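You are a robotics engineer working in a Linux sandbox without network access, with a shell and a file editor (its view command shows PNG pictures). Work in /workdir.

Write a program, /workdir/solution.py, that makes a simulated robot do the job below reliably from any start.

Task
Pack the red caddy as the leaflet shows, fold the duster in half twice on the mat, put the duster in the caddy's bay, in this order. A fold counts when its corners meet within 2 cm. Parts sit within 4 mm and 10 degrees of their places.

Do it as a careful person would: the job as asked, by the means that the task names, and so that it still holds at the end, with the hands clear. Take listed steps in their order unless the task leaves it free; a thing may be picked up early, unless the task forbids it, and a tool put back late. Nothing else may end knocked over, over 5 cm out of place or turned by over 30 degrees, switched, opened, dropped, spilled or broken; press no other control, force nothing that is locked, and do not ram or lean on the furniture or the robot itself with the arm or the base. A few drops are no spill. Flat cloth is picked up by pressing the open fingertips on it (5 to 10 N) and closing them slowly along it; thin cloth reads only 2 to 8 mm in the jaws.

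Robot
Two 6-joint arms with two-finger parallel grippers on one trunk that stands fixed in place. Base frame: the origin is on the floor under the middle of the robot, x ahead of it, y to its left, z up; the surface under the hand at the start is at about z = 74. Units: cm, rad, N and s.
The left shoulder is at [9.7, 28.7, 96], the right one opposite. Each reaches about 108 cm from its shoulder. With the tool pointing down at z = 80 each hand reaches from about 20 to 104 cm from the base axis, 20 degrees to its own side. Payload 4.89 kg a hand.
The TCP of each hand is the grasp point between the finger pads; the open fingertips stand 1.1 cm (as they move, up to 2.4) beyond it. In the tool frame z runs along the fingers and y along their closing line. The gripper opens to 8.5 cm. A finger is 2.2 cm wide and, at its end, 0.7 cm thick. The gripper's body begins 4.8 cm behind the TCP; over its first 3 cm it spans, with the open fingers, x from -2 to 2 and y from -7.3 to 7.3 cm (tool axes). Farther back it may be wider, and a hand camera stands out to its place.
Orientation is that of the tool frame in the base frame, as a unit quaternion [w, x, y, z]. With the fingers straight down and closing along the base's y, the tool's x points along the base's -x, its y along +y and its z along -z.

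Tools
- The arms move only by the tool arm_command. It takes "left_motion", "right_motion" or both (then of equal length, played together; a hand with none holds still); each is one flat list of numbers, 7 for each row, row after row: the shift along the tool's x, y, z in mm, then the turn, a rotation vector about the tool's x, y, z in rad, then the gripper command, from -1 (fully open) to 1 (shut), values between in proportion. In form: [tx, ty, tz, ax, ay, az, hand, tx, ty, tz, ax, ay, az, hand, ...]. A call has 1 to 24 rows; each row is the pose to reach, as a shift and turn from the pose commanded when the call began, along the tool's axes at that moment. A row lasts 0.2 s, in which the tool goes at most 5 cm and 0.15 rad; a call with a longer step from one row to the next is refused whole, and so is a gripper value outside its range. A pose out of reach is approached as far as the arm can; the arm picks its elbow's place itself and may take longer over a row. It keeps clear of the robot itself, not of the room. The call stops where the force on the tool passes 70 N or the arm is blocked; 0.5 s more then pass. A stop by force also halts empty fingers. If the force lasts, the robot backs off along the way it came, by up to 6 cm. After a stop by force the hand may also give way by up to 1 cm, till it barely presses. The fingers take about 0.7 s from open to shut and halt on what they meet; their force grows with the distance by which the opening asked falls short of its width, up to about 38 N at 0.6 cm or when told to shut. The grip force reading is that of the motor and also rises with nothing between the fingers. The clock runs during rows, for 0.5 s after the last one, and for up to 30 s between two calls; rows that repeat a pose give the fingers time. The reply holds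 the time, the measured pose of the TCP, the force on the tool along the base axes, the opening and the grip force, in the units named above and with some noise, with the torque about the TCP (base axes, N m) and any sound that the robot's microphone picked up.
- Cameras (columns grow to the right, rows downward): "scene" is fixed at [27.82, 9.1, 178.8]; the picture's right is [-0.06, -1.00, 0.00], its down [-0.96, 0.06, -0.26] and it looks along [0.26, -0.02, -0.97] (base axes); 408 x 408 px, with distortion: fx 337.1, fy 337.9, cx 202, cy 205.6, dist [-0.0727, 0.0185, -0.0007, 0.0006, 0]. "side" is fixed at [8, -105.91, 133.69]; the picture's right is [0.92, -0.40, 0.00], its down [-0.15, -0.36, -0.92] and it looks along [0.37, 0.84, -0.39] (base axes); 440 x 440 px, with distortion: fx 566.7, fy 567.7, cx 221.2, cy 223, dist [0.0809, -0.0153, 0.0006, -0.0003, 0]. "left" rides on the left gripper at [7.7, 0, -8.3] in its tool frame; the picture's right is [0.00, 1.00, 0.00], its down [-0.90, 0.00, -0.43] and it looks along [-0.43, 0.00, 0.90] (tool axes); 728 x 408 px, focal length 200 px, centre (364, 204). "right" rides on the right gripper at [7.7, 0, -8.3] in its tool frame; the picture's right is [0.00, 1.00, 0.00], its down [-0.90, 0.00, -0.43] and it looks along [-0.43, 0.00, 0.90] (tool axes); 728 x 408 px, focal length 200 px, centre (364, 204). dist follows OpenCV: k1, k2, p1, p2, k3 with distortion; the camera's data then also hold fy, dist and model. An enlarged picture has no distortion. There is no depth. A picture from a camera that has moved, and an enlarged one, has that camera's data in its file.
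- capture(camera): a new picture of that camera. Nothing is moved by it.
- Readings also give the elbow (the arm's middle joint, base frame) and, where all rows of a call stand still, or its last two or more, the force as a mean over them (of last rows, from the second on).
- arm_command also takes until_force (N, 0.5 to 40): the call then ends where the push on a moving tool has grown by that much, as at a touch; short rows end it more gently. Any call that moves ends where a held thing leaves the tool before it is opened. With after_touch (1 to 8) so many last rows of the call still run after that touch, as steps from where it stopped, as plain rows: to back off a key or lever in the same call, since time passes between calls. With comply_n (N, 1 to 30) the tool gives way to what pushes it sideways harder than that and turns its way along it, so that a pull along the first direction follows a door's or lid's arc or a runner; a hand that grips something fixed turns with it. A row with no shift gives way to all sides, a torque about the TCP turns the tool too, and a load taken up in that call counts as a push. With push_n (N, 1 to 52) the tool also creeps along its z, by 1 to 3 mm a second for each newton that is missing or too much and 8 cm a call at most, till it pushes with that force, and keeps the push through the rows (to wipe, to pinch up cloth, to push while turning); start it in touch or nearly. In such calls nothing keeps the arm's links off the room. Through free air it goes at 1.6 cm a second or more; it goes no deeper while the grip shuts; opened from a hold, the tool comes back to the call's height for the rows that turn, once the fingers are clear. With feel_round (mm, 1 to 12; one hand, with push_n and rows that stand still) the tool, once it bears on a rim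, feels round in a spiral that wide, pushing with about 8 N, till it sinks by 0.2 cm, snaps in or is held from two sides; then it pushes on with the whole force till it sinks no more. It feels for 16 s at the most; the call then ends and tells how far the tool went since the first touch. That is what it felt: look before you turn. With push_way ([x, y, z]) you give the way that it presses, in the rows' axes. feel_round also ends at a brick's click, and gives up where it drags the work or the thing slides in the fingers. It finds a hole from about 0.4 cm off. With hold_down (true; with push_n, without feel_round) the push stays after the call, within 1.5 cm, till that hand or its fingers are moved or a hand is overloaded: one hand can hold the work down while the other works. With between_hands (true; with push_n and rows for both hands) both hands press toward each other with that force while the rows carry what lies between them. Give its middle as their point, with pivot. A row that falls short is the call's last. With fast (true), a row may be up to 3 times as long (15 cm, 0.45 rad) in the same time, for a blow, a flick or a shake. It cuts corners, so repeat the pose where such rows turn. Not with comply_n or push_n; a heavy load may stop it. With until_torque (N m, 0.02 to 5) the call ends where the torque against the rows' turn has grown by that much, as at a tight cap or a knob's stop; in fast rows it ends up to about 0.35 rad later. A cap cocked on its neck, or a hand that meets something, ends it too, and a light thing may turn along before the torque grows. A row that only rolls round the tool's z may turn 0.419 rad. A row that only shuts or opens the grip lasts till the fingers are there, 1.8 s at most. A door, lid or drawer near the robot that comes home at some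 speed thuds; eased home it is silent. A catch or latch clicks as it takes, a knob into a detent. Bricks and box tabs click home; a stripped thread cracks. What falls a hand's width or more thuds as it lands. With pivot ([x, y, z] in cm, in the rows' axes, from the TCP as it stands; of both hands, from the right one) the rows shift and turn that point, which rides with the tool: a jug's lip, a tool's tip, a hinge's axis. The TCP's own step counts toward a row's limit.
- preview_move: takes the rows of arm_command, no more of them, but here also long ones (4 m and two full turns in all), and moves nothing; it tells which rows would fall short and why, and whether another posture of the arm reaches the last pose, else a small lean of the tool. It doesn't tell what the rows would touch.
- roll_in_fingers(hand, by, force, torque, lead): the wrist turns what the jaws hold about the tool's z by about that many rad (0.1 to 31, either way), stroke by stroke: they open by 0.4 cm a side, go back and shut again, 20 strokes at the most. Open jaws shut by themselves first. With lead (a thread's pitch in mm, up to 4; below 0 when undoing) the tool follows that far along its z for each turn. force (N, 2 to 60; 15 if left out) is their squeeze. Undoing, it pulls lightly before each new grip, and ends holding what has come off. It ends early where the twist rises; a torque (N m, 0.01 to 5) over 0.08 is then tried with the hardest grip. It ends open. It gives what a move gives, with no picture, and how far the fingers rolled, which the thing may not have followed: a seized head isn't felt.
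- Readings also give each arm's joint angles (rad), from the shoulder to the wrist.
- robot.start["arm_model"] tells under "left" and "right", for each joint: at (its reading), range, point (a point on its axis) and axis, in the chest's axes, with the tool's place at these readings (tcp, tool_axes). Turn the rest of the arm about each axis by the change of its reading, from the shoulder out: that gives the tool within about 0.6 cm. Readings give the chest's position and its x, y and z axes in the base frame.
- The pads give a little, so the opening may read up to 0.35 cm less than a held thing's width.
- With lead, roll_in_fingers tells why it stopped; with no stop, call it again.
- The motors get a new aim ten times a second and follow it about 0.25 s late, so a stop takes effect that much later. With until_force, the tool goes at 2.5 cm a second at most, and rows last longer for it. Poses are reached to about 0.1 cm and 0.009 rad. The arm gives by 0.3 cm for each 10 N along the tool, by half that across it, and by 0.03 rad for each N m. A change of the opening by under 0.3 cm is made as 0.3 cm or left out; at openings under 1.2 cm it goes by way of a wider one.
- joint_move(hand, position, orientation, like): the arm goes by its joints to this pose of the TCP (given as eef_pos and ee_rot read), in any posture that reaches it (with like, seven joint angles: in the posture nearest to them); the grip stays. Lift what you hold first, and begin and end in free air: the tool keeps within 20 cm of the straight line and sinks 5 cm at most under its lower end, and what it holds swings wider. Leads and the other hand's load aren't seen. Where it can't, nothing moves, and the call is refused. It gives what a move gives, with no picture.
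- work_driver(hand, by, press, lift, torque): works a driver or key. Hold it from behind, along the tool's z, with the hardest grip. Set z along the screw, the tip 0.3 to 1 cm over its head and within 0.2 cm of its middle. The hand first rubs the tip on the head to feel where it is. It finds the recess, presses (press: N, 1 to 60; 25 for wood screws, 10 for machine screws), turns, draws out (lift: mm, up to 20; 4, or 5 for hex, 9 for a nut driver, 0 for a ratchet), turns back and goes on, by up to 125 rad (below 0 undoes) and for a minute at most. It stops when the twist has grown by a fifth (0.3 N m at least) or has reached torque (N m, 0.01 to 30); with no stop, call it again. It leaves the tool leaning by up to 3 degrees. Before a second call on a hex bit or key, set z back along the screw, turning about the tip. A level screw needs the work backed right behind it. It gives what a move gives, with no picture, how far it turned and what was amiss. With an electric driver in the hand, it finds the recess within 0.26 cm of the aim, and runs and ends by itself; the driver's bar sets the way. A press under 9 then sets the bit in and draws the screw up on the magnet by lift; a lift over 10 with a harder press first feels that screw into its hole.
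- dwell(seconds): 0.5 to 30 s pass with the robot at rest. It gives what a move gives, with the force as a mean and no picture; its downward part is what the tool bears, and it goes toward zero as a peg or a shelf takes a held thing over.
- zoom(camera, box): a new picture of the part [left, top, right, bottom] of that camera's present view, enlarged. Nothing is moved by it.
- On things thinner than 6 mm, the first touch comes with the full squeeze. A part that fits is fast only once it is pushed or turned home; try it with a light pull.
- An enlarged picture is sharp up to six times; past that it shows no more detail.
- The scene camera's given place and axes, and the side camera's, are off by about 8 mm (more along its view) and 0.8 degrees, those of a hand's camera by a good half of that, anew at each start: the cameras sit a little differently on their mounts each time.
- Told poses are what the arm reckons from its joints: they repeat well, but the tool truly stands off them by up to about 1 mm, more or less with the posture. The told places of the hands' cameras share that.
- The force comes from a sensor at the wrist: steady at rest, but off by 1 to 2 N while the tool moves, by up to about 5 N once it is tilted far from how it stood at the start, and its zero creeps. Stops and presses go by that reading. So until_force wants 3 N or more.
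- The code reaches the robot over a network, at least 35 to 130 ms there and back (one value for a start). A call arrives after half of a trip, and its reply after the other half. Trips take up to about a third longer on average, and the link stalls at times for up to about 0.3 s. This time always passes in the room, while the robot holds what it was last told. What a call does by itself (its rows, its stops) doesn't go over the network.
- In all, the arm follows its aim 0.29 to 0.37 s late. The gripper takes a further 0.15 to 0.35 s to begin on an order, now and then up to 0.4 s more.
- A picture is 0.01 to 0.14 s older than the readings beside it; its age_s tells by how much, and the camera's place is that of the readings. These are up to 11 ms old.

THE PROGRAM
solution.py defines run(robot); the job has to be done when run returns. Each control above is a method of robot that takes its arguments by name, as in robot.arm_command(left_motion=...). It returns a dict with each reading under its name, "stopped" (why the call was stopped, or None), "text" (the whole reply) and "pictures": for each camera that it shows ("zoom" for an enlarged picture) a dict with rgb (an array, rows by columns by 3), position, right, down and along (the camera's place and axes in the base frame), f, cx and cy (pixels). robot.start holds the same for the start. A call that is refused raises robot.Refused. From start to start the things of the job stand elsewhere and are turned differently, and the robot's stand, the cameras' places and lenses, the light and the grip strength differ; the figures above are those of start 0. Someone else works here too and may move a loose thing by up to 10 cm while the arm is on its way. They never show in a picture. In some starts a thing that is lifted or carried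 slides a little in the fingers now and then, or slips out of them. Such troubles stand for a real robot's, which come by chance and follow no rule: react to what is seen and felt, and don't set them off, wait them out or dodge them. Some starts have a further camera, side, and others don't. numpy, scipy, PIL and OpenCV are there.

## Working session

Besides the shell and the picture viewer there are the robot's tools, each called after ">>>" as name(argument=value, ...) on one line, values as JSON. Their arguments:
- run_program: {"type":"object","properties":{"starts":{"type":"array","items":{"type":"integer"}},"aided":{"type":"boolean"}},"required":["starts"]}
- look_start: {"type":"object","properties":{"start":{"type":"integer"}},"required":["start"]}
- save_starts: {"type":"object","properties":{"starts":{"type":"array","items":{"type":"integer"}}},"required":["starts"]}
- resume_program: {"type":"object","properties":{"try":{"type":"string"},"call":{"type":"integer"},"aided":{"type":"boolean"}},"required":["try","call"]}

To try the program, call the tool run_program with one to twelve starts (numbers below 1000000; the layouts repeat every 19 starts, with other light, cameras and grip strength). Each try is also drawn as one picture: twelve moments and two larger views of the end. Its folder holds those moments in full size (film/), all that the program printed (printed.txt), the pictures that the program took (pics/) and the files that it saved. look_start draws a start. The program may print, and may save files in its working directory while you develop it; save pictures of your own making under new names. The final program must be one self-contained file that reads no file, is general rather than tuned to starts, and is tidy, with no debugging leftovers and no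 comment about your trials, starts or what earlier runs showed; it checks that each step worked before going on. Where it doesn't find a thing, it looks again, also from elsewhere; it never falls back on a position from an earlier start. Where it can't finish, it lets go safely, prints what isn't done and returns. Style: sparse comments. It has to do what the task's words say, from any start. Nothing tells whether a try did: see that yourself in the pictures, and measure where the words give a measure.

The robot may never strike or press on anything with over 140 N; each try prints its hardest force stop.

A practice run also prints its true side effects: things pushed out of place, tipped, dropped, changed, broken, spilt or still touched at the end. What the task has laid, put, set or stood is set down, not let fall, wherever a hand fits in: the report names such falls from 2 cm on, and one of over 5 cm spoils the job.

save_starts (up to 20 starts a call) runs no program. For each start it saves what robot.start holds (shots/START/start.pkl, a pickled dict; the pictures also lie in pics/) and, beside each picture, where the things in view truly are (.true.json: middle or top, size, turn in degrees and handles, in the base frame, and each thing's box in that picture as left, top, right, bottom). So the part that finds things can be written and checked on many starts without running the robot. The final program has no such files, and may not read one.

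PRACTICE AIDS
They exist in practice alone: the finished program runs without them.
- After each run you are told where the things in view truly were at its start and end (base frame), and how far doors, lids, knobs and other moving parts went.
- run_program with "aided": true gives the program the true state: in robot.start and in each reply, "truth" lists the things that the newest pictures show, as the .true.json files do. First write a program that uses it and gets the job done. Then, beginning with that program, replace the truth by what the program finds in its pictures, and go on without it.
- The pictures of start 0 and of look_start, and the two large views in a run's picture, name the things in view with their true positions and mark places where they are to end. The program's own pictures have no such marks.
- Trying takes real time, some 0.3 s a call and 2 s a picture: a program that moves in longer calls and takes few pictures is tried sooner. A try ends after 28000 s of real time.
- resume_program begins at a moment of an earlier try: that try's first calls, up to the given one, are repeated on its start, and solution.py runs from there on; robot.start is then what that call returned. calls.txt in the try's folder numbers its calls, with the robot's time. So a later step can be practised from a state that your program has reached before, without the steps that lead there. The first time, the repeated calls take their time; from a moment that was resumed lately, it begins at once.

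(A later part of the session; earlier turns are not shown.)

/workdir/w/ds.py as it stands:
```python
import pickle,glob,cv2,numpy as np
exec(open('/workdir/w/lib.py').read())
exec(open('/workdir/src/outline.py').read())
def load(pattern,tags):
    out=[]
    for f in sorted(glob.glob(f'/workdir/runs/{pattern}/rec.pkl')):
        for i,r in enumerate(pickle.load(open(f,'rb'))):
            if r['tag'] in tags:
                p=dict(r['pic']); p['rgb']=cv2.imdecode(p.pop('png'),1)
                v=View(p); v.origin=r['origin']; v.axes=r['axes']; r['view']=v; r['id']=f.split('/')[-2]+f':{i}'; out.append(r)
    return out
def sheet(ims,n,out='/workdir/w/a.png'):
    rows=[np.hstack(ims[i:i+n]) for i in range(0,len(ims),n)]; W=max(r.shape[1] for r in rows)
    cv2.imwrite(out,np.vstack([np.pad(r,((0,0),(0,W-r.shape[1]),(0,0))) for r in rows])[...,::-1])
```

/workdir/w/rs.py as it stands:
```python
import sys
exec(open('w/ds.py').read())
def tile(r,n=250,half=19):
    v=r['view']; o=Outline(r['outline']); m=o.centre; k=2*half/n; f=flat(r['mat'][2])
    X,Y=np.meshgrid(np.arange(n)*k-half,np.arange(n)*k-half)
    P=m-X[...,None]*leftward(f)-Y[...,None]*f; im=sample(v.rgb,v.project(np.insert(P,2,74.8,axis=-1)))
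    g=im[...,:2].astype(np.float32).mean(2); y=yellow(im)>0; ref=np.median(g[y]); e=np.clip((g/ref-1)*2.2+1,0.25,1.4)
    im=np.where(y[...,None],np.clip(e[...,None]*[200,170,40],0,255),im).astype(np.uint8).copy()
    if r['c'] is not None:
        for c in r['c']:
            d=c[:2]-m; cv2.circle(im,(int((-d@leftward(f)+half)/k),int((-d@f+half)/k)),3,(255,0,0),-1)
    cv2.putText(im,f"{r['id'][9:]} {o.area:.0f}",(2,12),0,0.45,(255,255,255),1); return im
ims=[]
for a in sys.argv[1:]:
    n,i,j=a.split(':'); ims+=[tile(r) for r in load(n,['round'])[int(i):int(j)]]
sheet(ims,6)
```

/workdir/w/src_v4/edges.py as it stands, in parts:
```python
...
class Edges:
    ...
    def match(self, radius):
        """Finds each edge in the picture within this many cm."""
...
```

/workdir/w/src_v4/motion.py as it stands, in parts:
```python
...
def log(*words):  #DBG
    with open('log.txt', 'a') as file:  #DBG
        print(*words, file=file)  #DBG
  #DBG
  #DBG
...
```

>>> run_program(starts=[76,77,78,79,80,81,82,84,86,87,89,93], aided=true)

```text
start 76: the program ran to its end; ended at 940 s after 466 calls; force stops 0; side effects: none; picture: runs/117_start76/film.png
truly, at the start (base frame, cm): breakdown caddy middle [56.3, -24.0, 75.3], turned -90.0 degrees; chain lube can middle [66.0, -3.5, 79.4], turned -90.0 degrees; brake fluid bottle middle [66.0, 18.5, 78.4], turned -90.0 degrees; bulb carton middle [66.0, 7.5, 77.3], turned -90.0 degrees; patch tin middle [55.5, 7.5, 75.7], turned -90.0 degrees; fuse carton middle [45.5, -3.5, 75.6], turned -90.0 degrees; tape roll middle [55.5, 18.5, 75.4], turned -90.0 degrees; spark plug carton middle [55.5, -3.5, 75.6], turned -90.0 degrees; box spanner middle [45.5, 12.5, 75.5], turned -90.0 degrees; duster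 middle [71.2, 39.6, 75.9], its own corners [[62.3, 42.9, 74.5], [66.5, 39.5, 74.1], [67.9, 34.3, 75.4], [75.4, 49.8, 74.1]], 27% lying open; mat top [55.5, 7.5, 74.5], turned -90.0 degrees; caddy's bay top [47.7, -23.9, 74.3], turned -90.0 degrees; rubber mat middle [55.5, 7.5, 74.2], turned -90.0 degrees; leaflet middle [85.9, 1.3, 87.3], turned -90.0 degrees
truly, at the end (base frame, cm): breakdown caddy middle [56.3, -24.0, 75.3], turned -90.0 degrees; chain lube can middle [71.0, -17.8, 80.3], turned -90.0 degrees; brake fluid bottle middle [71.0, -24.1, 79.3], turned -91.0 degrees; bulb carton middle [70.8, -30.4, 78.2], turned -90.0 degrees; patch tin middle [65.0, -17.9, 76.6], turned -90.0 degrees; fuse carton middle [64.9, -24.2, 76.5], turned -91.0 degrees; tape roll middle [65.0, -30.2, 76.3], turned -90.0 degrees; spark plug carton middle [59.4, -19.3, 76.5], turned -90.0 degrees; box spanner middle [59.4, -28.9, 76.4], turned -90.0 degrees; duster middle [51.4, 5.2, 75.4], its own corners [[59.3, 4.8, 75.9], [59.7, 3.9, 74.6], [61.6, 6.3, 74.6], [59.4, 6.7, 74.7]], 27% lying open; mat top [55.5, 7.5, 74.5], turned -90.0 degrees; caddy's bay top [47.7, -23.9, 74.3], turned -90.0 degrees
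Not done: folding the duster and putting it in the bay (time).

start 77: the program ran to its end; ended at 987 s after 475 calls; force stops 0; side effects: none; picture: runs/117_start77/film.png
truly, at the start (base frame, cm): breakdown caddy middle [55.0, -39.9, 75.3], turned -90.0 degrees; chain lube can middle [64.7, -18.7, 79.4], turned -90.0 degrees; brake fluid bottle middle [64.5, 3.3, 78.4], turned -90.0 degrees; bulb carton middle [64.6, -7.7, 77.3], turned -90.0 degrees; patch tin middle [54.1, -7.8, 75.7], turned -90.0 degrees; fuse carton middle [44.2, -18.9, 75.6], turned -90.0 degrees; tape roll middle [54.0, 3.2, 75.4], turned -90.0 degrees; spark plug carton middle [54.2, -18.8, 75.6], turned -90.0 degrees; box spanner middle [44.0, -2.9, 75.5], turned -90.0 degrees; duster middle [71.8, 25.6, 75.9], its own corners [[65.6, 32.8, 75.6], [69.7, 25.7, 74.1], [67.7, 20.9, 74.8], [77.0, 33.2, 74.1]], 25% lying open; mat top [54.1, -7.8, 74.5], turned -90.0 degrees; caddy's bay top [46.4, -39.9, 74.3], turned -90.0 degrees; rubber mat middle [54.1, -7.8, 74.2], turned -90.0 degrees; leaflet middle [85.7, -12.3, 87.3], turned -91.0 degrees
truly, at the end (base frame, cm): breakdown caddy middle [55.0, -39.9, 75.3], turned -90.0 degrees; chain lube can middle [69.5, -33.5, 80.3], turned -90.0 degrees; brake fluid bottle middle [69.6, -39.8, 79.3], turned -90.0 degrees; bulb carton middle [69.6, -46.1, 78.2], turned -89.0 degrees; patch tin middle [63.6, -33.7, 76.6], turned -90.0 degrees; fuse carton middle [63.5, -40.1, 76.5], turned -89.0 degrees; tape roll middle [63.6, -46.1, 76.3], turned -90.0 degrees; spark plug carton middle [58.0, -35.2, 76.5], turned -90.0 degrees; box spanner middle [58.1, -44.7, 76.4], turned -89.0 degrees; duster middle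 [50.2, -10.9, 75.2], its own corners [[58.6, -9.7, 75.1], [58.8, -10.5, 74.6], [58.8, -10.7, 76.9], [56.3, -11.0, 75.3]], 26% lying open; mat top [54.1, -7.8, 74.5], turned -89.0 degrees; caddy's bay top [46.4, -39.9, 74.3], turned -90.0 degrees
Not done: folding the duster and putting it in the bay (time).

start 78: the program ran to its end; ended at 936 s after 412 calls; force stops 1, the hardest at 70 N; side effects: none; picture: runs/117_start78/film.png
truly, at the start (base frame, cm): breakdown caddy middle [49.9, -32.5, 75.3], turned -91.0 degrees; chain lube can middle [61.0, -13.5, 79.4], turned -90.0 degrees; brake fluid bottle middle [61.0, 8.5, 78.4], turned -90.0 degrees; bulb carton middle [61.0, -2.5, 77.3], turned -90.0 degrees; patch tin middle [50.5, -2.5, 75.7], turned -90.0 degrees; fuse carton middle [40.5, -13.5, 75.6], turned -90.0 degrees; tape roll middle [50.5, 8.5, 75.4], turned -90.0 degrees; spark plug carton middle [50.5, -13.5, 75.6], turned -90.0 degrees; box spanner middle [40.5, 2.5, 75.5], turned -90.0 degrees; duster middle [63.1, 28.6, 75.9], its own corners [[56.5, 35.2, 75.5], [61.1, 28.3, 74.1], [57.8, 23.9, 74.4], [68.7, 35.8, 74.1]], 25% lying open; mat top [50.5, -2.5, 74.5], turned -90.0 degrees; caddy's bay top [41.3, -32.4, 74.3], turned -91.0 degrees; leaflet middle [81.0, -8.5, 87.3], turned -92.0 degrees; rubber mat middle [50.5, -2.5, 74.2], turned -90.0 degrees
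truly, at the end (base frame, cm): breakdown caddy middle [49.9, -32.5, 75.3], turned -91.0 degrees; chain lube can middle [64.7, -26.5, 80.3], turned -91.0 degrees; brake fluid bottle middle [64.4, -32.7, 79.3], turned -91.0 degrees; bulb carton middle [64.4, -38.9, 78.2], turned -91.0 degrees; patch tin middle [58.5, -26.5, 76.6], turned -91.0 degrees; fuse carton middle [58.4, -32.8, 76.5], turned -91.0 degrees; tape roll middle [58.4, -38.8, 76.3], turned -81.0 degrees; spark plug carton middle [52.9, -27.9, 76.5], turned -91.0 degrees; box spanner middle [52.8, -37.3, 76.4], turned -91.0 degrees; duster middle [46.1, -1.8, 75.0], its own corners [[54.6, -15.0, 74.6], [34.1, -14.8, 74.6], [37.4, 11.9, 74.6], [56.8, 10.0, 74.6]], 79% lying open; mat top [50.5, -2.5, 74.5], turned -90.0 degrees; caddy's bay top [41.3, -32.4, 74.3], turned -91.0 degrees
Not done: folding the duster and putting it in the bay (time).

start 79: the program ran to its end; ended at 959 s after 441 calls; force stops 0; side effects: none; picture: runs/117_start79/film.png
truly, at the start (base frame, cm): breakdown caddy middle [70.0, -34.3, 75.3], turned -86.0 degrees; chain lube can middle [81.0, -13.5, 79.4], turned -90.0 degrees; brake fluid bottle middle [81.0, 8.5, 78.4], turned -90.0 degrees; bulb carton middle [81.0, -2.5, 77.3], turned -90.0 degrees; patch tin middle [70.5, -2.5, 75.7], turned -90.0 degrees; fuse carton middle [60.5, -13.5, 75.6], turned -90.0 degrees; tape roll middle [70.5, 8.5, 75.4], turned -90.0 degrees; spark plug carton middle [70.5, -13.5, 75.6], turned -90.0 degrees; box spanner middle [60.5, 2.5, 75.5], turned -90.0 degrees; duster middle [78.6, 28.3, 75.8], its own corners [[70.7, 33.3, 76.7], [76.2, 28.5, 74.2], [73.7, 23.4, 74.6], [85.8, 36.0, 74.1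]], 27% lying open; mat top [70.5, -2.5, 74.5], turned -90.0 degrees; caddy's bay top [61.4, -34.9, 74.3], turned -86.0 degrees; rubber mat middle [70.5, -2.5, 74.2], turned -90.0 degrees
truly, at the end (base frame, cm): breakdown caddy middle [70.0, -34.3, 75.3], turned -86.0 degrees; chain lube can middle [84.1, -27.0, 80.3], turned -86.0 degrees; brake fluid bottle middle [84.6, -33.2, 79.3], turned -86.0 degrees; bulb carton middle [84.9, -39.5, 78.2], turned -86.0 degrees; patch tin middle [78.1, -27.7, 76.6], turned -86.0 degrees; fuse carton middle [78.6, -33.8, 76.5], turned -86.0 degrees; tape roll middle [79.0, -39.9, 76.3], turned -87.0 degrees; spark plug carton middle [72.6, -29.3, 76.5], turned -86.0 degrees; box spanner middle [73.4, -38.9, 76.4], turned -86.0 degrees; duster middle [68.3, -2.4, 74.9], its own corners [[61.4, -16.6, 75.0], [63.1, -15.5, 75.2], [82.5, 3.1, 74.6], [82.9, 0.7, 74.7]], 51% lying open; mat top [70.5, -2.5, 74.5], turned -90.0 degrees; caddy's bay top [61.4, -34.9, 74.3], turned -86.0 degrees
Trying again: no way to take the spark plug carton.
Not done: folding the duster and putting it in the bay (time).

start 80: the program ran to its end; ended at 677 s after 331 calls; force stops 0; side effects: none; picture: runs/117_start80/film.png
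truly, at the start (base frame, cm): breakdown caddy middle [94.8, -37.3, 75.3], turned -41.0 degrees; chain lube can middle [88.0, -15.9, 79.4], turned -45.0 degrees; brake fluid bottle middle [72.5, -0.4, 78.4], turned -45.0 degrees; bulb carton middle [80.3, -8.1, 77.3], turned -45.0 degrees; patch tin middle [72.8, -15.6, 75.7], turned -45.0 degrees; fuse carton middle [73.5, -30.4, 75.6], turned -45.0 degrees; tape roll middle [65.1, -7.8, 75.4], turned -45.0 degrees; spark plug carton middle [80.6, -23.3, 75.6], turned -45.0 degrees; box spanner middle [62.2, -19.1, 75.5], turned -45.0 degrees; duster middle [57.4, 15.4, 75.8], its own corners [[49.0, 14.5, 76.1], [55.9, 13.0, 74.1], [56.9, 7.4, 74.1], [58.7, 25.1, 74.1]], 25% lying open; mat top [72.8, -15.6, 74.5], turned -45.0 degrees; caddy's bay top [89.1, -43.8, 74.3], turned -41.0 degrees; rubber mat middle [72.8, -15.6, 74.2], turned -45.0 degrees
truly, at the end (base frame, cm): breakdown caddy middle [94.7, -38.1, 75.3], turned -41.0 degrees; chain lube can middle [99.6, -23.0, 80.3], turned -41.0 degrees; brake fluid bottle middle [104.4, -27.1, 79.3], turned -41.0 degrees; bulb carton middle [108.9, -31.2, 78.2], turned -41.0 degrees; patch tin middle [95.8, -27.6, 76.6], turned -41.0 degrees; fuse carton middle [100.4, -31.8, 76.5], turned -41.0 degrees; tape roll middle [105.0, -35.8, 76.3], turned -42.0 degrees; spark plug carton middle [93.1, -32.8, 76.5], turned -41.0 degrees; box spanner middle [100.3, -39.0, 76.4], turned -40.0 degrees; duster middle [90.0, -44.9, 75.1], its own corners [[88.5, -35.7, 75.4], [89.1, -35.7, 74.5], [89.4, -36.1, 74.7], [89.7, -36.4, 75.7]], 25% lying open; mat top [72.8, -15.6, 74.5], turned -45.0 degrees; caddy's bay top [89.0, -44.6, 74.3], turned -41.0 degrees

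start 81: the program ran to its end; ended at 934 s after 414 calls; force stops 0; side effects: none; picture: runs/117_start81/film.png
truly, at the start (base frame, cm): breakdown caddy middle [60.2, -28.7, 75.3], turned -90.0 degrees; chain lube can middle [71.0, -8.5, 79.4], turned -90.0 degrees; brake fluid bottle middle [71.0, 13.5, 78.4], turned -90.0 degrees; bulb carton middle [71.0, 2.5, 77.3], turned -90.0 degrees; patch tin middle [60.5, 2.5, 75.7], turned -90.0 degrees; fuse carton middle [50.5, -8.5, 75.6], turned -90.0 degrees; tape roll middle [60.5, 13.5, 75.4], turned -90.0 degrees; spark plug carton middle [60.5, -8.5, 75.6], turned -90.0 degrees; box spanner middle [50.5, 7.5, 75.5], turned -90.0 degrees; duster middle [76.6, 35.6, 75.8], its own corners [[68.4, 39.9, 76.0], [74.2, 35.1, 74.1], [72.6, 29.3, 75.3], [81.1, 46.1, 74.0]], 29% lying open; mat top [60.5, 2.5, 74.5], turned -90.0 degrees; caddy's bay top [51.6, -28.7, 74.3], turned -90.0 degrees; rubber mat middle [60.5, 2.5, 74.2], turned -90.0 degrees
truly, at the end (base frame, cm): breakdown caddy middle [60.2, -28.7, 75.3], turned -90.0 degrees; chain lube can middle [74.8, -22.3, 80.3], turned -90.0 degrees; brake fluid bottle middle [74.8, -28.6, 79.3], turned -90.0 degrees; bulb carton middle [74.7, -34.9, 78.2], turned -90.0 degrees; patch tin middle [68.8, -22.5, 76.6], turned -90.0 degrees; fuse carton middle [68.7, -28.8, 76.5], turned -90.0 degrees; tape roll middle [68.8, -34.8, 76.3], turned -83.0 degrees; spark plug carton middle [63.2, -23.9, 76.5], turned -90.0 degrees; box spanner middle [63.2, -33.4, 76.4], turned -90.0 degrees; duster middle [53.5, 1.1, 75.7], its own corners [[65.0, 12.2, 76.1], [53.8, 0.1, 74.6], [53.5, -10.4, 76.7], [55.7, 7.6, 75.4]], 33% lying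 open; mat top [60.5, 2.5, 74.5], turned -90.0 degrees; caddy's bay top [51.6, -28.7, 74.3], turned -90.0 degrees
Not done: folding the duster and putting it in the bay (time).

start 82: the program ran to its end; ended at 933 s after 450 calls; force stops 0; side effects: none; picture: runs/117_start82/film.png
truly, at the start (base frame, cm): breakdown caddy middle [70.2, -39.2, 75.3], turned -92.0 degrees; chain lube can middle [81.0, -18.5, 79.4], turned -90.0 degrees; brake fluid bottle middle [81.0, 3.5, 78.4], turned -90.0 degrees; bulb carton middle [81.0, -7.5, 77.3], turned -90.0 degrees; patch tin middle [70.5, -7.5, 75.7], turned -90.0 degrees; fuse carton middle [60.5, -18.5, 75.6], turned -90.0 degrees; tape roll middle [70.5, 3.5, 75.4], turned -90.0 degrees; spark plug carton middle [70.5, -18.5, 75.6], turned -90.0 degrees; box spanner middle [60.5, -2.5, 75.5], turned -90.0 degrees; duster middle [86.0, 26.5, 75.9], its own corners [[78.4, 31.8, 75.6], [84.0, 25.6, 74.1], [84.3, 19.1, 78.2], [90.0, 36.2, 73.9]], 26% lying open; mat top [70.5, -7.5, 74.5], turned -90.0 degrees; caddy's bay top [61.7, -38.9, 74.3], turned -92.0 degrees; rubber mat middle [70.5, -7.5, 74.2], turned -90.0 degrees
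truly, at the end (base frame, cm): breakdown caddy middle [70.2, -39.2, 75.3], turned -92.0 degrees; chain lube can middle [85.1, -33.7, 80.3], turned -92.0 degrees; brake fluid bottle middle [84.9, -39.8, 79.3], turned -92.0 degrees; bulb carton middle [84.6, -46.0, 78.2], turned -92.0 degrees; patch tin middle [79.0, -33.4, 76.6], turned -92.0 degrees; fuse carton middle [78.9, -39.8, 76.5], turned -92.0 degrees; tape roll middle [78.6, -45.7, 76.3], turned -87.0 degrees; spark plug carton middle [73.4, -34.6, 76.5], turned -92.0 degrees; box spanner middle [73.2, -44.1, 76.4], turned -92.0 degrees; duster middle [63.8, -6.4, 75.0], its own corners [[54.1, -20.7, 74.6], [74.2, -18.5, 74.7], [75.1, 8.2, 74.6], [56.5, 6.1, 74.6]], 75% lying open; mat top [70.5, -7.5, 74.5], turned -90.0 degrees; caddy's bay top [61.7, -38.9, 74.3], turned -92.0 degrees
Not done: folding the duster and putting it in the bay (time).

start 84: the program ran to its end; ended at 911 s after 447 calls; force stops 0; side effects: none; picture: runs/117_start84/film.png
truly, at the start (base frame, cm): breakdown caddy middle [59.8, -34.3, 75.3], turned -90.0 degrees; chain lube can middle [71.0, -13.5, 79.4], turned -90.0 degrees; brake fluid bottle middle [71.0, 8.5, 78.4], turned -90.0 degrees; bulb carton middle [71.0, -2.5, 77.3], turned -90.0 degrees; patch tin middle [60.5, -2.5, 75.7], turned -90.0 degrees; fuse carton middle [50.5, -13.5, 75.6], turned -90.0 degrees; tape roll middle [60.5, 8.5, 75.4], turned -90.0 degrees; spark plug carton middle [60.5, -13.5, 75.6], turned -90.0 degrees; box spanner middle [50.5, 2.5, 75.5], turned -90.0 degrees; duster middle [71.0, 31.8, 76.0], its own corners [[62.8, 33.5, 76.2], [68.0, 30.8, 74.1], [69.3, 24.9, 74.7], [73.7, 40.9, 73.9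]], 24% lying open; mat top [60.5, -2.5, 74.5], turned -90.0 degrees; caddy's bay top [51.2, -34.3, 74.3], turned -90.0 degrees; rubber mat middle [60.5, -2.5, 74.2], turned -90.0 degrees; leaflet middle [90.9, -7.8, 87.3], turned -89.0 degrees
truly, at the end (base frame, cm): breakdown caddy middle [59.8, -34.3, 75.3], turned -90.0 degrees; chain lube can middle [74.4, -28.2, 80.3], turned -90.0 degrees; brake fluid bottle middle [74.3, -34.4, 79.3], turned -90.0 degrees; bulb carton middle [74.3, -40.5, 78.2], turned -90.0 degrees; patch tin middle [68.4, -28.3, 76.6], turned -90.0 degrees; fuse carton middle [68.4, -34.5, 76.5], turned -90.0 degrees; tape roll middle [68.5, -40.6, 76.3], turned -90.0 degrees; spark plug carton middle [62.8, -29.7, 76.5], turned -90.0 degrees; box spanner middle [62.8, -39.1, 76.4], turned -90.0 degrees; duster middle [52.2, -16.9, 75.9], its own corners [[56.5, -11.4, 76.6], [58.8, -16.7, 76.9], [58.5, -14.5, 76.1], [55.7, -12.1, 77.8]], 16% lying open; mat top [60.5, -2.5, 74.5], turned -90.0 degrees; caddy's bay top [51.2, -34.3, 74.3], turned -90.0 degrees
Not done: folding the duster and putting it in the bay (time).

start 86: the program ran to its end; ended at 928 s after 450 calls; force stops 0; side effects: none; picture: runs/117_start86/film.png
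truly, at the start (base frame, cm): breakdown caddy middle [65.7, -28.6, 75.3], turned -88.0 degrees; chain lube can middle [76.0, -8.5, 79.4], turned -90.0 degrees; brake fluid bottle middle [76.0, 13.5, 78.4], turned -90.0 degrees; bulb carton middle [76.0, 2.5, 77.3], turned -90.0 degrees; patch tin middle [65.5, 2.5, 75.7], turned -90.0 degrees; fuse carton middle [55.5, -8.5, 75.6], turned -90.0 degrees; tape roll middle [65.5, 13.5, 75.4], turned -90.0 degrees; spark plug carton middle [65.5, -8.5, 75.6], turned -90.0 degrees; box spanner middle [55.5, 7.5, 75.5], turned -90.0 degrees; duster middle [80.2, 34.2, 76.0], its own corners [[75.9, 44.9, 74.1], [78.5, 35.0, 74.1], [76.0, 28.8, 74.3], [84.8, 44.1, 74.1]], 29% lying open; mat top [65.5, 2.5, 74.5], turned -90.0 degrees; caddy's bay top [57.1, -28.9, 74.3], turned -88.0 degrees; rubber mat middle [65.5, 2.5, 74.2], turned -90.0 degrees
truly, at the end (base frame, cm): breakdown caddy middle [65.7, -28.6, 75.3], turned -88.0 degrees; chain lube can middle [80.1, -21.8, 80.3], turned -89.0 degrees; brake fluid bottle middle [80.3, -28.1, 79.3], turned -88.0 degrees; bulb carton middle [80.5, -34.4, 78.2], turned -88.0 degrees; patch tin middle [74.1, -22.3, 76.6], turned -88.0 degrees; fuse carton middle [74.2, -28.5, 76.5], turned -88.0 degrees; tape roll middle [74.6, -34.6, 76.3], turned -88.0 degrees; spark plug carton middle [68.6, -23.8, 76.5], turned -88.0 degrees; box spanner middle [69.0, -33.3, 76.4], turned -88.0 degrees; duster middle [61.7, 2.2, 74.9], its own corners [[71.1, -10.2, 75.3], [76.2, 13.6, 75.7], [49.4, 16.5, 74.6], [48.1, -9.4, 74.1]], 87% lying open; mat top [65.5, 2.5, 74.5], turned -90.0 degrees; caddy's bay top [57.1, -28.9, 74.3], turned -88.0 degrees
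Not done: folding the duster and putting it in the bay (time).

start 87: the program ran to its end; ended at 930 s after 384 calls; force stops 0; side effects: none; picture: runs/117_start87/film.png
truly, at the start (base frame, cm): breakdown caddy middle [59.5, -23.7, 75.3], turned -92.0 degrees; chain lube can middle [69.9, -3.7, 79.4], turned -90.0 degrees; brake fluid bottle middle [69.8, 18.3, 78.4], turned -90.0 degrees; bulb carton middle [69.8, 7.3, 77.3], turned -90.0 degrees; patch tin middle [59.3, 7.3, 75.7], turned -90.0 degrees; fuse carton middle [49.4, -3.7, 75.6], turned -90.0 degrees; tape roll middle [59.3, 18.3, 75.4], turned -90.0 degrees; spark plug carton middle [59.4, -3.7, 75.6], turned -90.0 degrees; box spanner middle [49.3, 12.3, 75.5], turned -90.0 degrees; duster middle [75.3, 39.5, 76.0], its own corners [[68.7, 46.4, 75.6], [72.9, 40.0, 74.1], [71.0, 34.5, 74.4], [81.7, 48.0, 74.1]], 28% lying open; mat top [59.3, 7.3, 74.5], turned -90.0 degrees; caddy's bay top [50.9, -23.4, 74.3], turned -92.0 degrees; rubber mat middle [59.3, 7.3, 74.2], turned -90.0 degrees; leaflet middle [89.5, 0.7, 87.3], turned -90.0 degrees
truly, at the end (base frame, cm): breakdown caddy middle [59.5, -23.7, 75.3], turned -92.0 degrees; chain lube can middle [74.4, -18.0, 80.3], turned -92.0 degrees; brake fluid bottle middle [74.2, -24.2, 79.3], turned -92.0 degrees; bulb carton middle [74.0, -30.4, 78.2], turned -92.0 degrees; patch tin middle [68.3, -17.8, 76.6], turned -92.0 degrees; fuse carton middle [68.2, -24.2, 76.5], turned -92.0 degrees; tape roll middle [67.9, -30.2, 76.3], turned -92.0 degrees; spark plug carton middle [62.7, -19.2, 76.5], turned -92.0 degrees; box spanner middle [62.3, -28.6, 76.4], turned -92.0 degrees; duster middle [47.6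, -5.9, 75.9], its own corners [[47.5, -2.3, 79.1], [50.6, -3.4, 74.6], [49.2, -11.2, 77.7], [54.6, -4.5, 76.9]], 20% lying open; mat top [59.3, 7.3, 74.5], turned -90.0 degrees; caddy's bay top [50.9, -23.4, 74.3], turned -92.0 degrees
Not done: folding the duster and putting it in the bay (time).

start 89: the program ran to its end; ended at 960 s after 445 calls; force stops 0; side effects: none; picture: runs/117_start89/film.png
truly, at the start (base frame, cm): breakdown caddy middle [76.5, -38.5, 75.3], turned -90.0 degrees; chain lube can middle [86.0, -18.5, 79.4], turned -90.0 degrees; brake fluid bottle middle [86.0, 3.5, 78.4], turned -90.0 degrees; bulb carton middle [86.0, -7.5, 77.3], turned -90.0 degrees; patch tin middle [75.5, -7.5, 75.7], turned -90.0 degrees; fuse carton middle [65.5, -18.5, 75.6], turned -90.0 degrees; tape roll middle [75.5, 3.5, 75.4], turned -90.0 degrees; spark plug carton middle [75.5, -18.5, 75.6], turned -90.0 degrees; box spanner middle [65.5, -2.5, 75.5], turned -90.0 degrees; duster middle [92.2, 24.4, 76.0], its own corners [[85.7, 31.4, 75.3], [90.9, 24.9, 74.2], [88.3, 19.4, 77.6], [97.4, 34.0, 74.1]], 29% lying open; mat top [75.5, -7.5, 74.5], turned -90.0 degrees; caddy's bay top [67.9, -38.5, 74.3], turned -90.0 degrees
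truly, at the end (base frame, cm): breakdown caddy middle [76.5, -38.5, 75.3], turned -90.0 degrees; chain lube can middle [91.1, -32.1, 80.3], turned -90.0 degrees; brake fluid bottle middle [91.2, -38.5, 79.3], turned -90.0 degrees; bulb carton middle [91.0, -44.7, 78.2], turned -90.0 degrees; patch tin middle [85.2, -32.3, 76.6], turned -89.0 degrees; fuse carton middle [85.1, -38.7, 76.5], turned -90.0 degrees; tape roll middle [85.2, -44.7, 76.3], turned -90.0 degrees; spark plug carton middle [79.6, -33.9, 76.5], turned -90.0 degrees; box spanner middle [79.5, -43.2, 76.4], turned -90.0 degrees; duster middle [69.2, -6.6, 74.8], its own corners [[57.2, -21.4, 74.5], [79.8, -17.3, 74.6], [80.2, 6.5, 76.5], [55.9, 5.4, 74.1]], 90% lying open; mat top [75.5, -7.5, 74.5], turned -90.0 degrees; caddy's bay top [67.9, -38.5, 74.3], turned -90.0 degrees
Not done: folding the duster and putting it in the bay (time).

start 93: the program ran to its end; ended at 933 s after 475 calls; force stops 0; side effects: none; picture: runs/117_start93/film.png
truly, at the start (base frame, cm): breakdown caddy middle [70.4, -34.8, 75.3], turned -85.0 degrees; chain lube can middle [81.0, -13.5, 79.4], turned -90.0 degrees; brake fluid bottle middle [81.0, 8.5, 78.4], turned -90.0 degrees; bulb carton middle [81.0, -2.5, 77.3], turned -90.0 degrees; patch tin middle [70.5, -2.5, 75.7], turned -90.0 degrees; fuse carton middle [60.5, -13.5, 75.6], turned -90.0 degrees; tape roll middle [70.5, 8.5, 75.4], turned -90.0 degrees; spark plug carton middle [70.5, -13.5, 75.6], turned -90.0 degrees; box spanner middle [60.5, 2.5, 75.5], turned -90.0 degrees; duster middle [86.6, 29.7, 75.9], its own corners [[81.5, 40.1, 74.3], [84.6, 30.6, 74.1], [82.0, 24.4, 76.6], [90.9, 39.0, 74.1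]], 30% lying open; mat top [70.5, -2.5, 74.5], turned -90.0 degrees; caddy's bay top [61.9, -35.5, 74.3], turned -85.0 degrees; rubber mat middle [70.5, -2.5, 74.2], turned -90.0 degrees
truly, at the end (base frame, cm): breakdown caddy middle [70.5, -36.2, 75.3], turned -96.0 degrees; chain lube can middle [85.7, -31.6, 80.3], turned -95.0 degrees; brake fluid bottle middle [85.0, -37.6, 79.3], turned -96.0 degrees; bulb carton middle [84.4, -43.8, 78.2], turned -96.0 degrees; patch tin middle [79.6, -31.0, 76.6], turned -96.0 degrees; fuse carton middle [79.0, -37.3, 76.5], turned -96.0 degrees; tape roll middle [78.3, -43.3, 76.3], turned -89.0 degrees; spark plug carton middle [74.0, -31.8, 76.5], turned -96.0 degrees; box spanner middle [73.1, -41.3, 76.4], turned -96.0 degrees; duster middle [70.2, -4.7, 75.3], its own corners [[78.0, -19.6, 74.6], [72.0, 1.7, 74.9], [56.6, 7.1, 75.3], [74.0, 4.5, 74.7]], 51% lying open; mat top [70.5, -2.5, 74.5], turned -90.0 degrees; caddy's bay top [61.9, -35.3, 74.3], turned -96.0 degrees
Trying again: the chain lube can slipped.
Trying again: the chain lube can could not be approached.
Trying again: the chain lube can could not be approached.
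Not done: folding the duster and putting it in the bay (time).
```

```bash
cd /workdir; cat > w/dg.py <<'E'
import glob,re,sys
for d in sorted(glob.glob('runs/'+sys.argv[1]+'_*'),key=lambda s:int(s.split('start')[1])):
    out=[]; on=False
    for l in open(d+'/log.txt'):
        if l.startswith('VARIANT'): out.append(l[8:30].strip())
        if l.startswith('PACKED'): on=True; out.append('P'+l.split()[1])
        if not on: continue
        if m:=re.match(r'round \d+ area (\d+)',l): out.append(m[1])
        elif m:=re.match(r'  (fetch|tip|kite|triangle|edge|flank|smooth|unfold)\b',l): out.append(m[1][:4])
        elif m:=re.match(r'  iron (\S+) (\S+)',l): out.append(f'i({m[1]},{m[2]})')
        elif m:=re.match(r'   pinch \w+ (\S+) w (\S+)',l): out.append('x' if float(m[2])<0.125 else '')
        elif 'LOST' in l: out.append('LOST')
        elif l.startswith('FLAT'): out.append('FLAT@'+l.split()[-1])
        elif 'STRIP bad' in l: out.append('Sbad')
        elif m:=re.match(r'  PACKET (\d+) gap (\S+) excess (\S+)(.*)',l): s=f'[g{m[2]} e{m[3]} T{m[4].split()[-1] if m[4].strip() else ""}]'; out.append(s if out[-1]!=s else '')
        elif 'in bay' in l: out.append('BAY')
    print(d.split('start')[1],' '.join(o for o in out if o))
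E
python3 w/dg.py 117
```

```text
76 (2.4, ((0.0, 3.4, 1.1) P222.7 202 fetc 214 tip 331 kite 357 tria 623 edge 732 i(0.9,0.4) 744 i(0.8,0.5) 746 FLAT@462.2 [g0.0 e2.89 T10.3] 214 tip 307 tip 356 kite 397 tria 617 edge x 684 i(2.5,0.9) 700 i(1.9,1.0) 748 i(0.5,1.6) 756 FLAT@845.5 [g0.7 e1.30 T3.1]
77 (3.2, ((0.0, 3.4, 1.1) P286.0 196 fetc 295 tip x 287 tip 274 flan 197 tip 240 kite 394 tria 690 i(1.6,1.9) 736 i(1.6,2.4) 746 i(1.3,2.4) 750 edge 727 i(0.9,1.7) 758 i(0.4,1.8) 763 i(0.3,1.9) 763 edge 747 i(0.8,1.9) 756 i(0.9,1.9) 768 i(0.4,0.9) 770 FLAT@853.0 [g0.0 e0.85 T3.0]
78 (1.5, ((0.0, 5.2, 3.7) P233.6 191 fetc 326 tip 248 tip 250 flan 147 tip 235 tip 295 flan 155 tip 270 tip 407 flan 164 tip 210 tip 360 flan 300 kite 344 tria 522 edge 567 edge 638 edge 628 edge
79 (2.4, ((0.0, 3.4, 1.1) P238.9 206 fetc 304 tip 247 tip 237 flan 118 tip 119 tip 284 flan 175 tip 250 tip 292 flan 160 tip 298 tip 334 flan 294 tip 242 kite 334 tria 699 i(1.8,0.9) 720 i(0.9,0.7) 728 i(0.9,0.6) 734 FLAT@818.1
80 (2.4, ((0.0, 3.4, 1.1) P267.1 187 fetc 273 tip 222 tip 267 flan 298 tip 437 tria 715 i(3.0,0.5) 724 edge 757 FLAT@554.0 [g0.0 e0.65 T2.1] BAY [g1.5 e0.28 T1.5]
81 (1.5, ((0.0, 3.8, 2.3) P244.9 219 fetc 217 tip 306 tip 328 flan 183 tip 321 tip 311 kite 346 tria 616 edge 548 edge 589 edge 599 edge 625 flan 247 tip 389 kite 305 kite 306 flan
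82 (1.5, ((0.0, 5.2, 3.7) P226.0 193 fetc 218 tip 300 kite 328 tria 666 i(1.9,0.7) 708 i(1.5,0.3) 710 i(1.5,0.3) 716 edge 638 edge x 536 edge 509 edge 572 flan 377 kite 337 tria 676 i(2.6,1.0) 724 i(1.1,0.4) 727 i(1.1,0.4) 728 edge
84 (None, None) P231.3 188 fetc 164 tip 281 kite 345 tria x 717 i(2.1,1.5) 750 i(0.9,0.7) 770 i(0.9,0.7) 773 FLAT@466.6 [g2.8 e0.53 T2.4] [g1.7 e0.68 T2.9] [g1.6 e0.83 T2.8] 196 tip 327 tria x x 684 i(2.0,1.0) 735 i(1.5,0.8) 763 i(0.8,0.9) 766 FLAT@752.5 [g2.2 e0.73 T2.3] [g2.2 e0.73 T2.3] 197 tip
86 (3.2, ((0.0, 3.4, 1.1) P223.2 205 fetc 218 tip 332 kite 451 tria 603 edge 724 i(1.3,0.4) 741 i(1.2,0.3) 742 i(1.2,0.3) 743 edge 738 i(0.9,0.3) 745 i(0.7,0.2) 746 FLAT@562.0 [g1.7 e1.12 T2.8] [g2.1 e1.03 T2.5] [g1.9 e0.95 T2.3] 204 tip 138 fetc 172 tip 307 kite 363 tria 546 edge
87 (None, None) P236.7 197 fetc 271 tip 272 tip 200 flan 136 tip 251 tip 267 flan 166 tip 239 tip 286 flan 215 tip 244 tip 295 flan 271 tip 364 tip 274 flan 185 tip 320 tip 356 flan 192 tip 290 tip 203 flan 143 tip
89 (2.4, ((0.0, 3.4, 1.1) P231.7 214 fetc 319 tip 368 tria 537 edge 605 edge 707 i(2.1,1.2) 725 i(2.1,1.0) 740 i(1.0,0.4) 754 FLAT@502.7 Sbad 342 tip 246 tip 281 flan 238 tip 281 kite 332 tria 638 edge 745 i(0.7,1.7) 756 i(1.0,1.6) 765 i(0.8,1.5) 754 edge x
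93 (1.5, ((0.0, 3.8, 2.3) P423.5 213 fetc 256 tip 260 tip 279 kite x 354 tria 568 edge 720 i(1.3,0.8) 731 i(1.1,0.8) 746 i(0.8,1.5) 748 edge 625 edge 629 edge 632 flan
```

```bash
cd /workdir; for s in 76 77 79 80 81 84 87 89; do echo == $s; grep -A14 "^FLAT" runs/117_start$s/log.txt | grep -v "^--\|hang\|round\|pinch\|  tip\|  kite\|  ridge" | awk '!s[$0]++' | cut -c1-130; done
```

```text
== 76
FLAT ['Ba', 'Bb', 'Tb', 'Ta'] [27.8 27.  26.4 27.5] diag 38.8 38.0 z [0.  0.  0.8 0. ] t 462.2
   laid [0.31, 0.35] t495 Ba(-13.8,4.4,0.1) Bb(13.8,3.7,0.6) Ta(-13.5,4.1,0.3) Tb(13.7,4.1,1.1) [0.5, 0.7]
  STRIP 351 bare [0. 0. 0.] t502 Ba(-13.8,4.4,0.1) Bb(13.9,3.8,0.6) Ta(-13.5,4.1,0.3) Tb(13.6,4.1,1.1) [0.5, 0.6]
  STRIP 351 bare [1.3 1.1 0.7] t515 Ba(-13.8,4.2,0.7) Bb(13.8,3.9,0.6) Ta(-13.6,3.2,0.4) Tb(13.5,3.2,1.6) [1.1, 1.2]
  STRIP 353 bare [0.7 1.  0.8] t528 Ba(-13.8,4.4,0.3) Bb(13.9,3.8,0.7) Ta(-13.4,3.7,0.4) Tb(13.7,3.1,1.6) [0.8, 1.2]
  gathered [0.27, 0.2] t550 Ba(-13.6,4.1,0.8) Bb(10.9,2.7,1.5) Ta(-14.0,2.8,0.1) Tb(9.6,2.5,1.2) [1.4, 1.6]
   laid [0.27, 0.2] t562 Ba(5.9,-0.4,0.1) Bb(7.8,-4.5,0.1) Ta(2.8,2.9,1.0) Tb(2.0,3.9,1.5) 10.4
   insets [0. 0. 0.] [0. 0. 0.] size 17.8 20.2
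  PACKET 213 gap 0.0 excess 2.89 t569 Ba(5.9,-0.4,0.1) Bb(7.8,-4.5,0.1) Ta(2.9,3.0,0.8) Tb(2.1,3.9,1.4) 10.3
FLAT ['Tb', 'Bb', 'Ba', 'Ta'] [26.7 26.2 26.8 27. ] diag 38.6 36.8 z [0. 1. 0. 0.] t 845.5
   laid [0.27, 0.27] t874 Ba(-14.0,4.0,0.1) Bb(12.3,3.7,0.1) Ta(-13.9,3.6,0.3) Tb(13.4,4.3,1.5) [0.5, 1.9]
  STRIP 341 bare [0. 0. 0.] t881 Ba(-14.0,4.0,0.2) Bb(12.3,3.7,0.1) Ta(-13.8,3.5,0.3) Tb(13.4,4.3,1.5) [0.5, 1.9]
  STRIP 349 bare [0.9 0.9 0.9] t895 Ba(-14.0,4.0,0.3) Bb(12.3,3.7,0.1) Ta(-13.8,2.7,0.3) Tb(13.5,3.4,1.4) [1.4, 1.7]
  gathered [0.74, 0.47] t914 Ba(-12.6,5.1,0.3) Bb(8.3,4.7,0.1) Ta(-13.3,2.7,0.1) Tb(8.3,3.7,1.1) [1.4, 2.5]
   laid [0.27, 0.39] t927 Ba(3.8,5.6,0.1) Bb(0.7,5.9,0.1) Ta(2.5,3.7,0.2) Tb(1.0,4.9,1.4) 3.1
   insets [0.8 1.  0.7] [0. 0. 0.] size 15.2 15.2
  PACKET 198 gap 0.7 excess 1.30 t934 Ba(3.8,5.6,0.1) Bb(0.7,5.9,0.1) Ta(2.5,3.7,0.2) Tb(1.1,5.0,1.4) 3.1
== 77
FLAT ['Ba', 'Bb', 'Tb', 'Ta'] [26.4 26.  27.2 27.2] diag 38.2 37.3 z [0.  1.2 0.8 0. ] t 853.0
   laid [0.24, 0.24] t888 Ba(-13.5,5.7,0.4) Bb(13.9,5.3,0.1) Ta(-13.0,5.9,0.4) Tb(14.3,3.9,1.6) [0.6, 2.1]
  STRIP 395 bare [-0.5 -0.1 -0.4] t895 Ba(-13.5,5.7,0.4) Bb(13.9,5.3,0.1) Ta(-13.0,5.9,0.5) Tb(14.3,3.9,1.5) [0.6, 2.0]
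  STRIP 391 bare [0.8 1.6 1.9] t910 Ba(-13.4,4.2,1.5) Bb(13.8,5.2,0.1) Ta(-12.9,4.5,1.6) Tb(14.2,3.0,1.4) [0.6, 2.6]
  STRIP 392 bare [1.3 1.  0.7] t924 Ba(-13.5,5.4,0.9) Bb(13.8,5.2,0.1) Ta(-13.7,4.4,0.2) Tb(13.5,4.3,1.4) [1.3, 1.6]
  STRIP 390 bare [0.9 0.9 0.8] t938 Ba(-13.5,5.6,0.7) Bb(13.9,5.3,0.1) Ta(-13.4,4.5,0.3) Tb(13.6,4.2,1.4) [1.2, 1.7]
  gathered [0.32, 0.38] t959 Ba(-12.7,6.1,0.7) Bb(9.3,5.4,0.1) Ta(-13.1,4.9,0.2) Tb(8.8,4.9,1.2) [1.3, 1.3]
   laid [0.28, 0.35] t972 Ba(1.7,4.5,0.4) Bb(1.5,5.5,0.1) Ta(-0.7,4.1,0.9) Tb(1.3,5.7,2.5) 3.0
   insets [0. 0. 0.] [0. 0. 0.] size 16.0 14.5
  PACKET 193 gap 0.0 excess 0.85 t980 Ba(1.9,4.6,0.6) Bb(1.5,5.3,0.1) Ta(-0.6,3.9,0.8) Tb(1.3,5.4,2.4) 3.0
== 79
FLAT ['Ba', 'Ta', 'Tb', 'Bb'] [27.3 26.2 27.7 26.8] diag 39.1 37.2 z [ 1.   0.3  0.  -0.4] t 818.1
   laid [0.2, 0.28] t858 Ba(-15.2,4.5,0.9) Bb(12.2,7.6,0.2) Ta(-13.1,4.2,1.1) Tb(13.8,4.7,0.2) [2.1, 3.4]
  STRIP 401 bare [2.5 2.9 2.8] t864 Ba(-15.2,4.5,0.8) Bb(12.2,7.6,0.3) Ta(-13.1,4.2,1.0) Tb(13.7,4.7,0.1) [2.1, 3.3]
  STRIP 381 bare [0. 0. 0.] t879 Ba(-15.2,4.8,0.5) Bb(12.3,7.7,0.1) Ta(-13.5,5.9,0.6) Tb(13.4,6.9,0.4) [1.3, 2.0]
  STRIP 385 bare [1.7 1.6 1.6] t893 Ba(-15.2,4.8,0.5) Bb(12.3,7.7,0.2) Ta(-13.5,5.0,0.9) Tb(13.4,6.1,0.2) [1.7, 1.9]
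  STRIP 382 bare [0. 0. 0.] t907 Ba(-15.2,4.8,0.5) Bb(12.2,7.8,0.1) Ta(-13.4,5.7,0.6) Tb(13.4,6.6,0.2) [1.7, 2.0]
  STRIP 387 bare [2.1 2.1 1.8] t920 Ba(-15.2,4.8,0.5) Bb(12.3,7.7,0.2) Ta(-13.4,4.7,0.8) Tb(13.4,5.7,0.1) [1.8, 2.3]
  STRIP 383 bare [0. 0. 0.] t935 Ba(-15.2,4.8,0.5) Bb(12.3,7.9,0.1) Ta(-13.1,6.2,0.6) Tb(13.6,6.7,0.2) [1.7, 2.5]
== 80
FLAT ['Bb', 'Ba', 'Ta', 'Tb'] [26.3 27.  27.6 26.5] diag 37.7 38.2 z [-0.4 -0.2  0.   0. ] t 554.0
   laid [0.25, 0.28] t588 Ba(-13.0,4.9,1.0) Bb(13.9,5.2,0.9) Ta(-14.7,3.4,0.1) Tb(12.8,5.5,1.2) [1.2, 2.5]
  STRIP 393 bare [1.8 1.1 0.2] t594 Ba(-13.0,4.9,1.0) Bb(13.8,5.3,0.9) Ta(-14.7,3.4,0.1) Tb(12.7,5.6,1.2) [1.2, 2.5]
  STRIP 383 bare [1.  1.1 1. ] t608 Ba(-13.0,4.9,1.0) Bb(13.9,5.2,1.0) Ta(-13.8,4.5,0.5) Tb(13.7,4.8,0.9) [0.4, 1.1]
  gathered [0.39, 1.01] t627 Ba(-12.4,5.3,1.0) Bb(9.1,5.7,0.5) Ta(-13.8,4.6,0.1) Tb(8.7,5.4,0.6) [0.5, 1.8]
   laid [0.31, 1.01] t639 Ba(2.4,5.2,0.6) Bb(2.8,5.0,1.9) Ta(1.2,5.1,1.3) Tb(1.4,5.8,2.1) 1.9
   insets [0. 0. 0.] [0. 0. 0.] size 14.2 15.1
  PACKET 201 gap 0.0 excess 0.65 t646 Ba(2.6,5.1,0.7) Bb(2.9,5.0,2.2) Ta(1.4,5.1,1.2) Tb(1.4,5.8,2.2) 2.1
== 81
== 84
FLAT ['Ta', 'Tb', 'Bb', 'Ba'] [27.8 27.3 27.  26.9] diag 38.6 38.4 z [ 0.   0.3 -0.5  1.6] t 466.6
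   laid [0.27, 0.27] t504 Ba(-13.3,7.2,0.1) Bb(14.2,5.5,0.4) Ta(-14.8,4.1,0.3) Tb(12.8,5.7,0.7) [1.5, 3.5]
  STRIP 407 bare [2.8 1.6 0.4] t511 Ba(-13.3,7.2,0.1) Bb(14.2,5.5,0.4) Ta(-14.8,4.2,0.4) Tb(12.8,5.7,0.7) [1.5, 3.4]
  STRIP 390 bare [0.8 0.9 1.1] t526 Ba(-13.3,7.2,0.1) Bb(14.2,5.5,0.4) Ta(-13.1,6.9,0.5) Tb(13.7,5.0,1.0) [0.6, 0.9]
  gathered [0.44, 0.44] t546 Ba(-12.6,7.2,0.1) Bb(9.4,6.9,0.4) Ta(-12.4,6.7,0.6) Tb(8.4,5.0,0.6) [0.8, 2.1]
   laid [0.36, 0.41] t558 Ba(1.8,6.4,1.8) Bb(2.4,6.2,2.3) Ta(2.1,5.6,0.7) Tb(0.6,4.7,1.9) 2.3
   insets [1.8 2.  2. ] [2.  2.1 2.8] size 14.4 14.8
  PACKET 192 gap 2.8 excess 0.53 t565 Ba(2.1,6.4,1.6) Bb(2.6,6.2,2.0) Ta(2.1,5.7,0.6) Tb(0.6,4.7,2.0) 2.4
   insets [1.6 1.7 1.6] [0. 0. 0.] size 14.3 15.1
  PACKET 189 gap 1.7 excess 0.68 t577 Ba(2.8,6.9,0.5) Bb(3.5,6.9,0.8) Ta(2.2,5.5,0.1) Tb(1.1,5.5,1.0) 2.9
FLAT ['Ta', 'Tb', 'Bb', 'Ba'] [27.3 27.5 27.2 26.3] diag 38.8 37.8 z [0.  0.7 0.  1.4] t 752.5
   laid [0.27, 0.95] t791 Ba(-13.8,6.0,0.1) Bb(13.9,5.7,0.5) Ta(-14.8,4.5,0.4) Tb(12.7,5.6,1.2) [1.4, 1.9]
  STRIP 395 bare [1.6 1.  0.3] t798 Ba(-13.8,6.0,0.1) Bb(13.8,5.7,0.5) Ta(-14.8,4.5,0.4) Tb(12.7,5.6,1.2) [1.3, 1.9]
  STRIP 393 bare [1.  1.1 0.9] t811 Ba(-13.7,6.1,0.1) Bb(13.9,5.7,0.5) Ta(-13.9,5.5,0.4) Tb(13.3,4.8,1.2) [0.7, 1.2]
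  gathered [0.65, 1.12] t832 Ba(-13.3,6.1,0.1) Bb(8.9,6.1,0.5) Ta(-13.8,5.5,0.4) Tb(8.7,4.9,1.1) [0.9, 1.4]
   laid [0.32, 0.92] t844 Ba(2.7,5.5,1.2) Bb(1.4,6.9,0.7) Ta(2.4,5.1,0.1) Tb(1.1,5.6,1.4) 2.2
   insets [0.7 0.9 1.4] [1.4 0.9 1.3] size 14.8 15.4
  PACKET 194 gap 2.2 excess 0.73 t851 Ba(2.7,5.5,1.2) Bb(1.4,6.9,0.7) Ta(2.5,5.0,0.1) Tb(1.1,5.7,1.5) 2.3
   insets [0.7 0.9 1.3] [1.4 1.  1.3] size 14.8 15.4
  PACKET 194 gap 2.2 excess 0.73 t864 Ba(2.7,5.5,1.2) Bb(1.4,6.9,0.7) Ta(2.5,5.0,0.1) Tb(1.1,5.7,1.5) 2.3
== 87
== 89
FLAT ['Bb', 'Ba', 'Ta', 'Tb'] [27.6 26.7 26.9 27.6] diag 38.8 38.1 z [0.3 0.7 0.  0.5] t 502.7
   laid [0.33, 0.3] t538 Ba(-10.3,1.3,1.5) Bb(12.9,5.0,0.1) Ta(-13.3,4.3,0.1) Tb(13.3,4.5,1.0) [1.1, 4.5]
  STRIP 342 bare [0. 0. 0.] t544 Ba(-10.4,1.4,1.4) Bb(12.9,4.8,0.1) Ta(-13.4,4.4,0.1) Tb(13.1,4.6,1.0) [0.9, 4.5]
  STRIP bad 340 t559 Ba(-9.8,1.1,1.3) Bb(12.9,4.8,0.4) Ta(-13.3,3.8,0.1) Tb(13.1,3.8,1.0) [1.2, 4.6]
  flank
```

```bash
cd /workdir; python3 w/rs.py 117_start76:4:8 117_start76:12:17 117_start86:4:12 117_start79:17:20 117_start89:4:8
```

```text
(no output)
```

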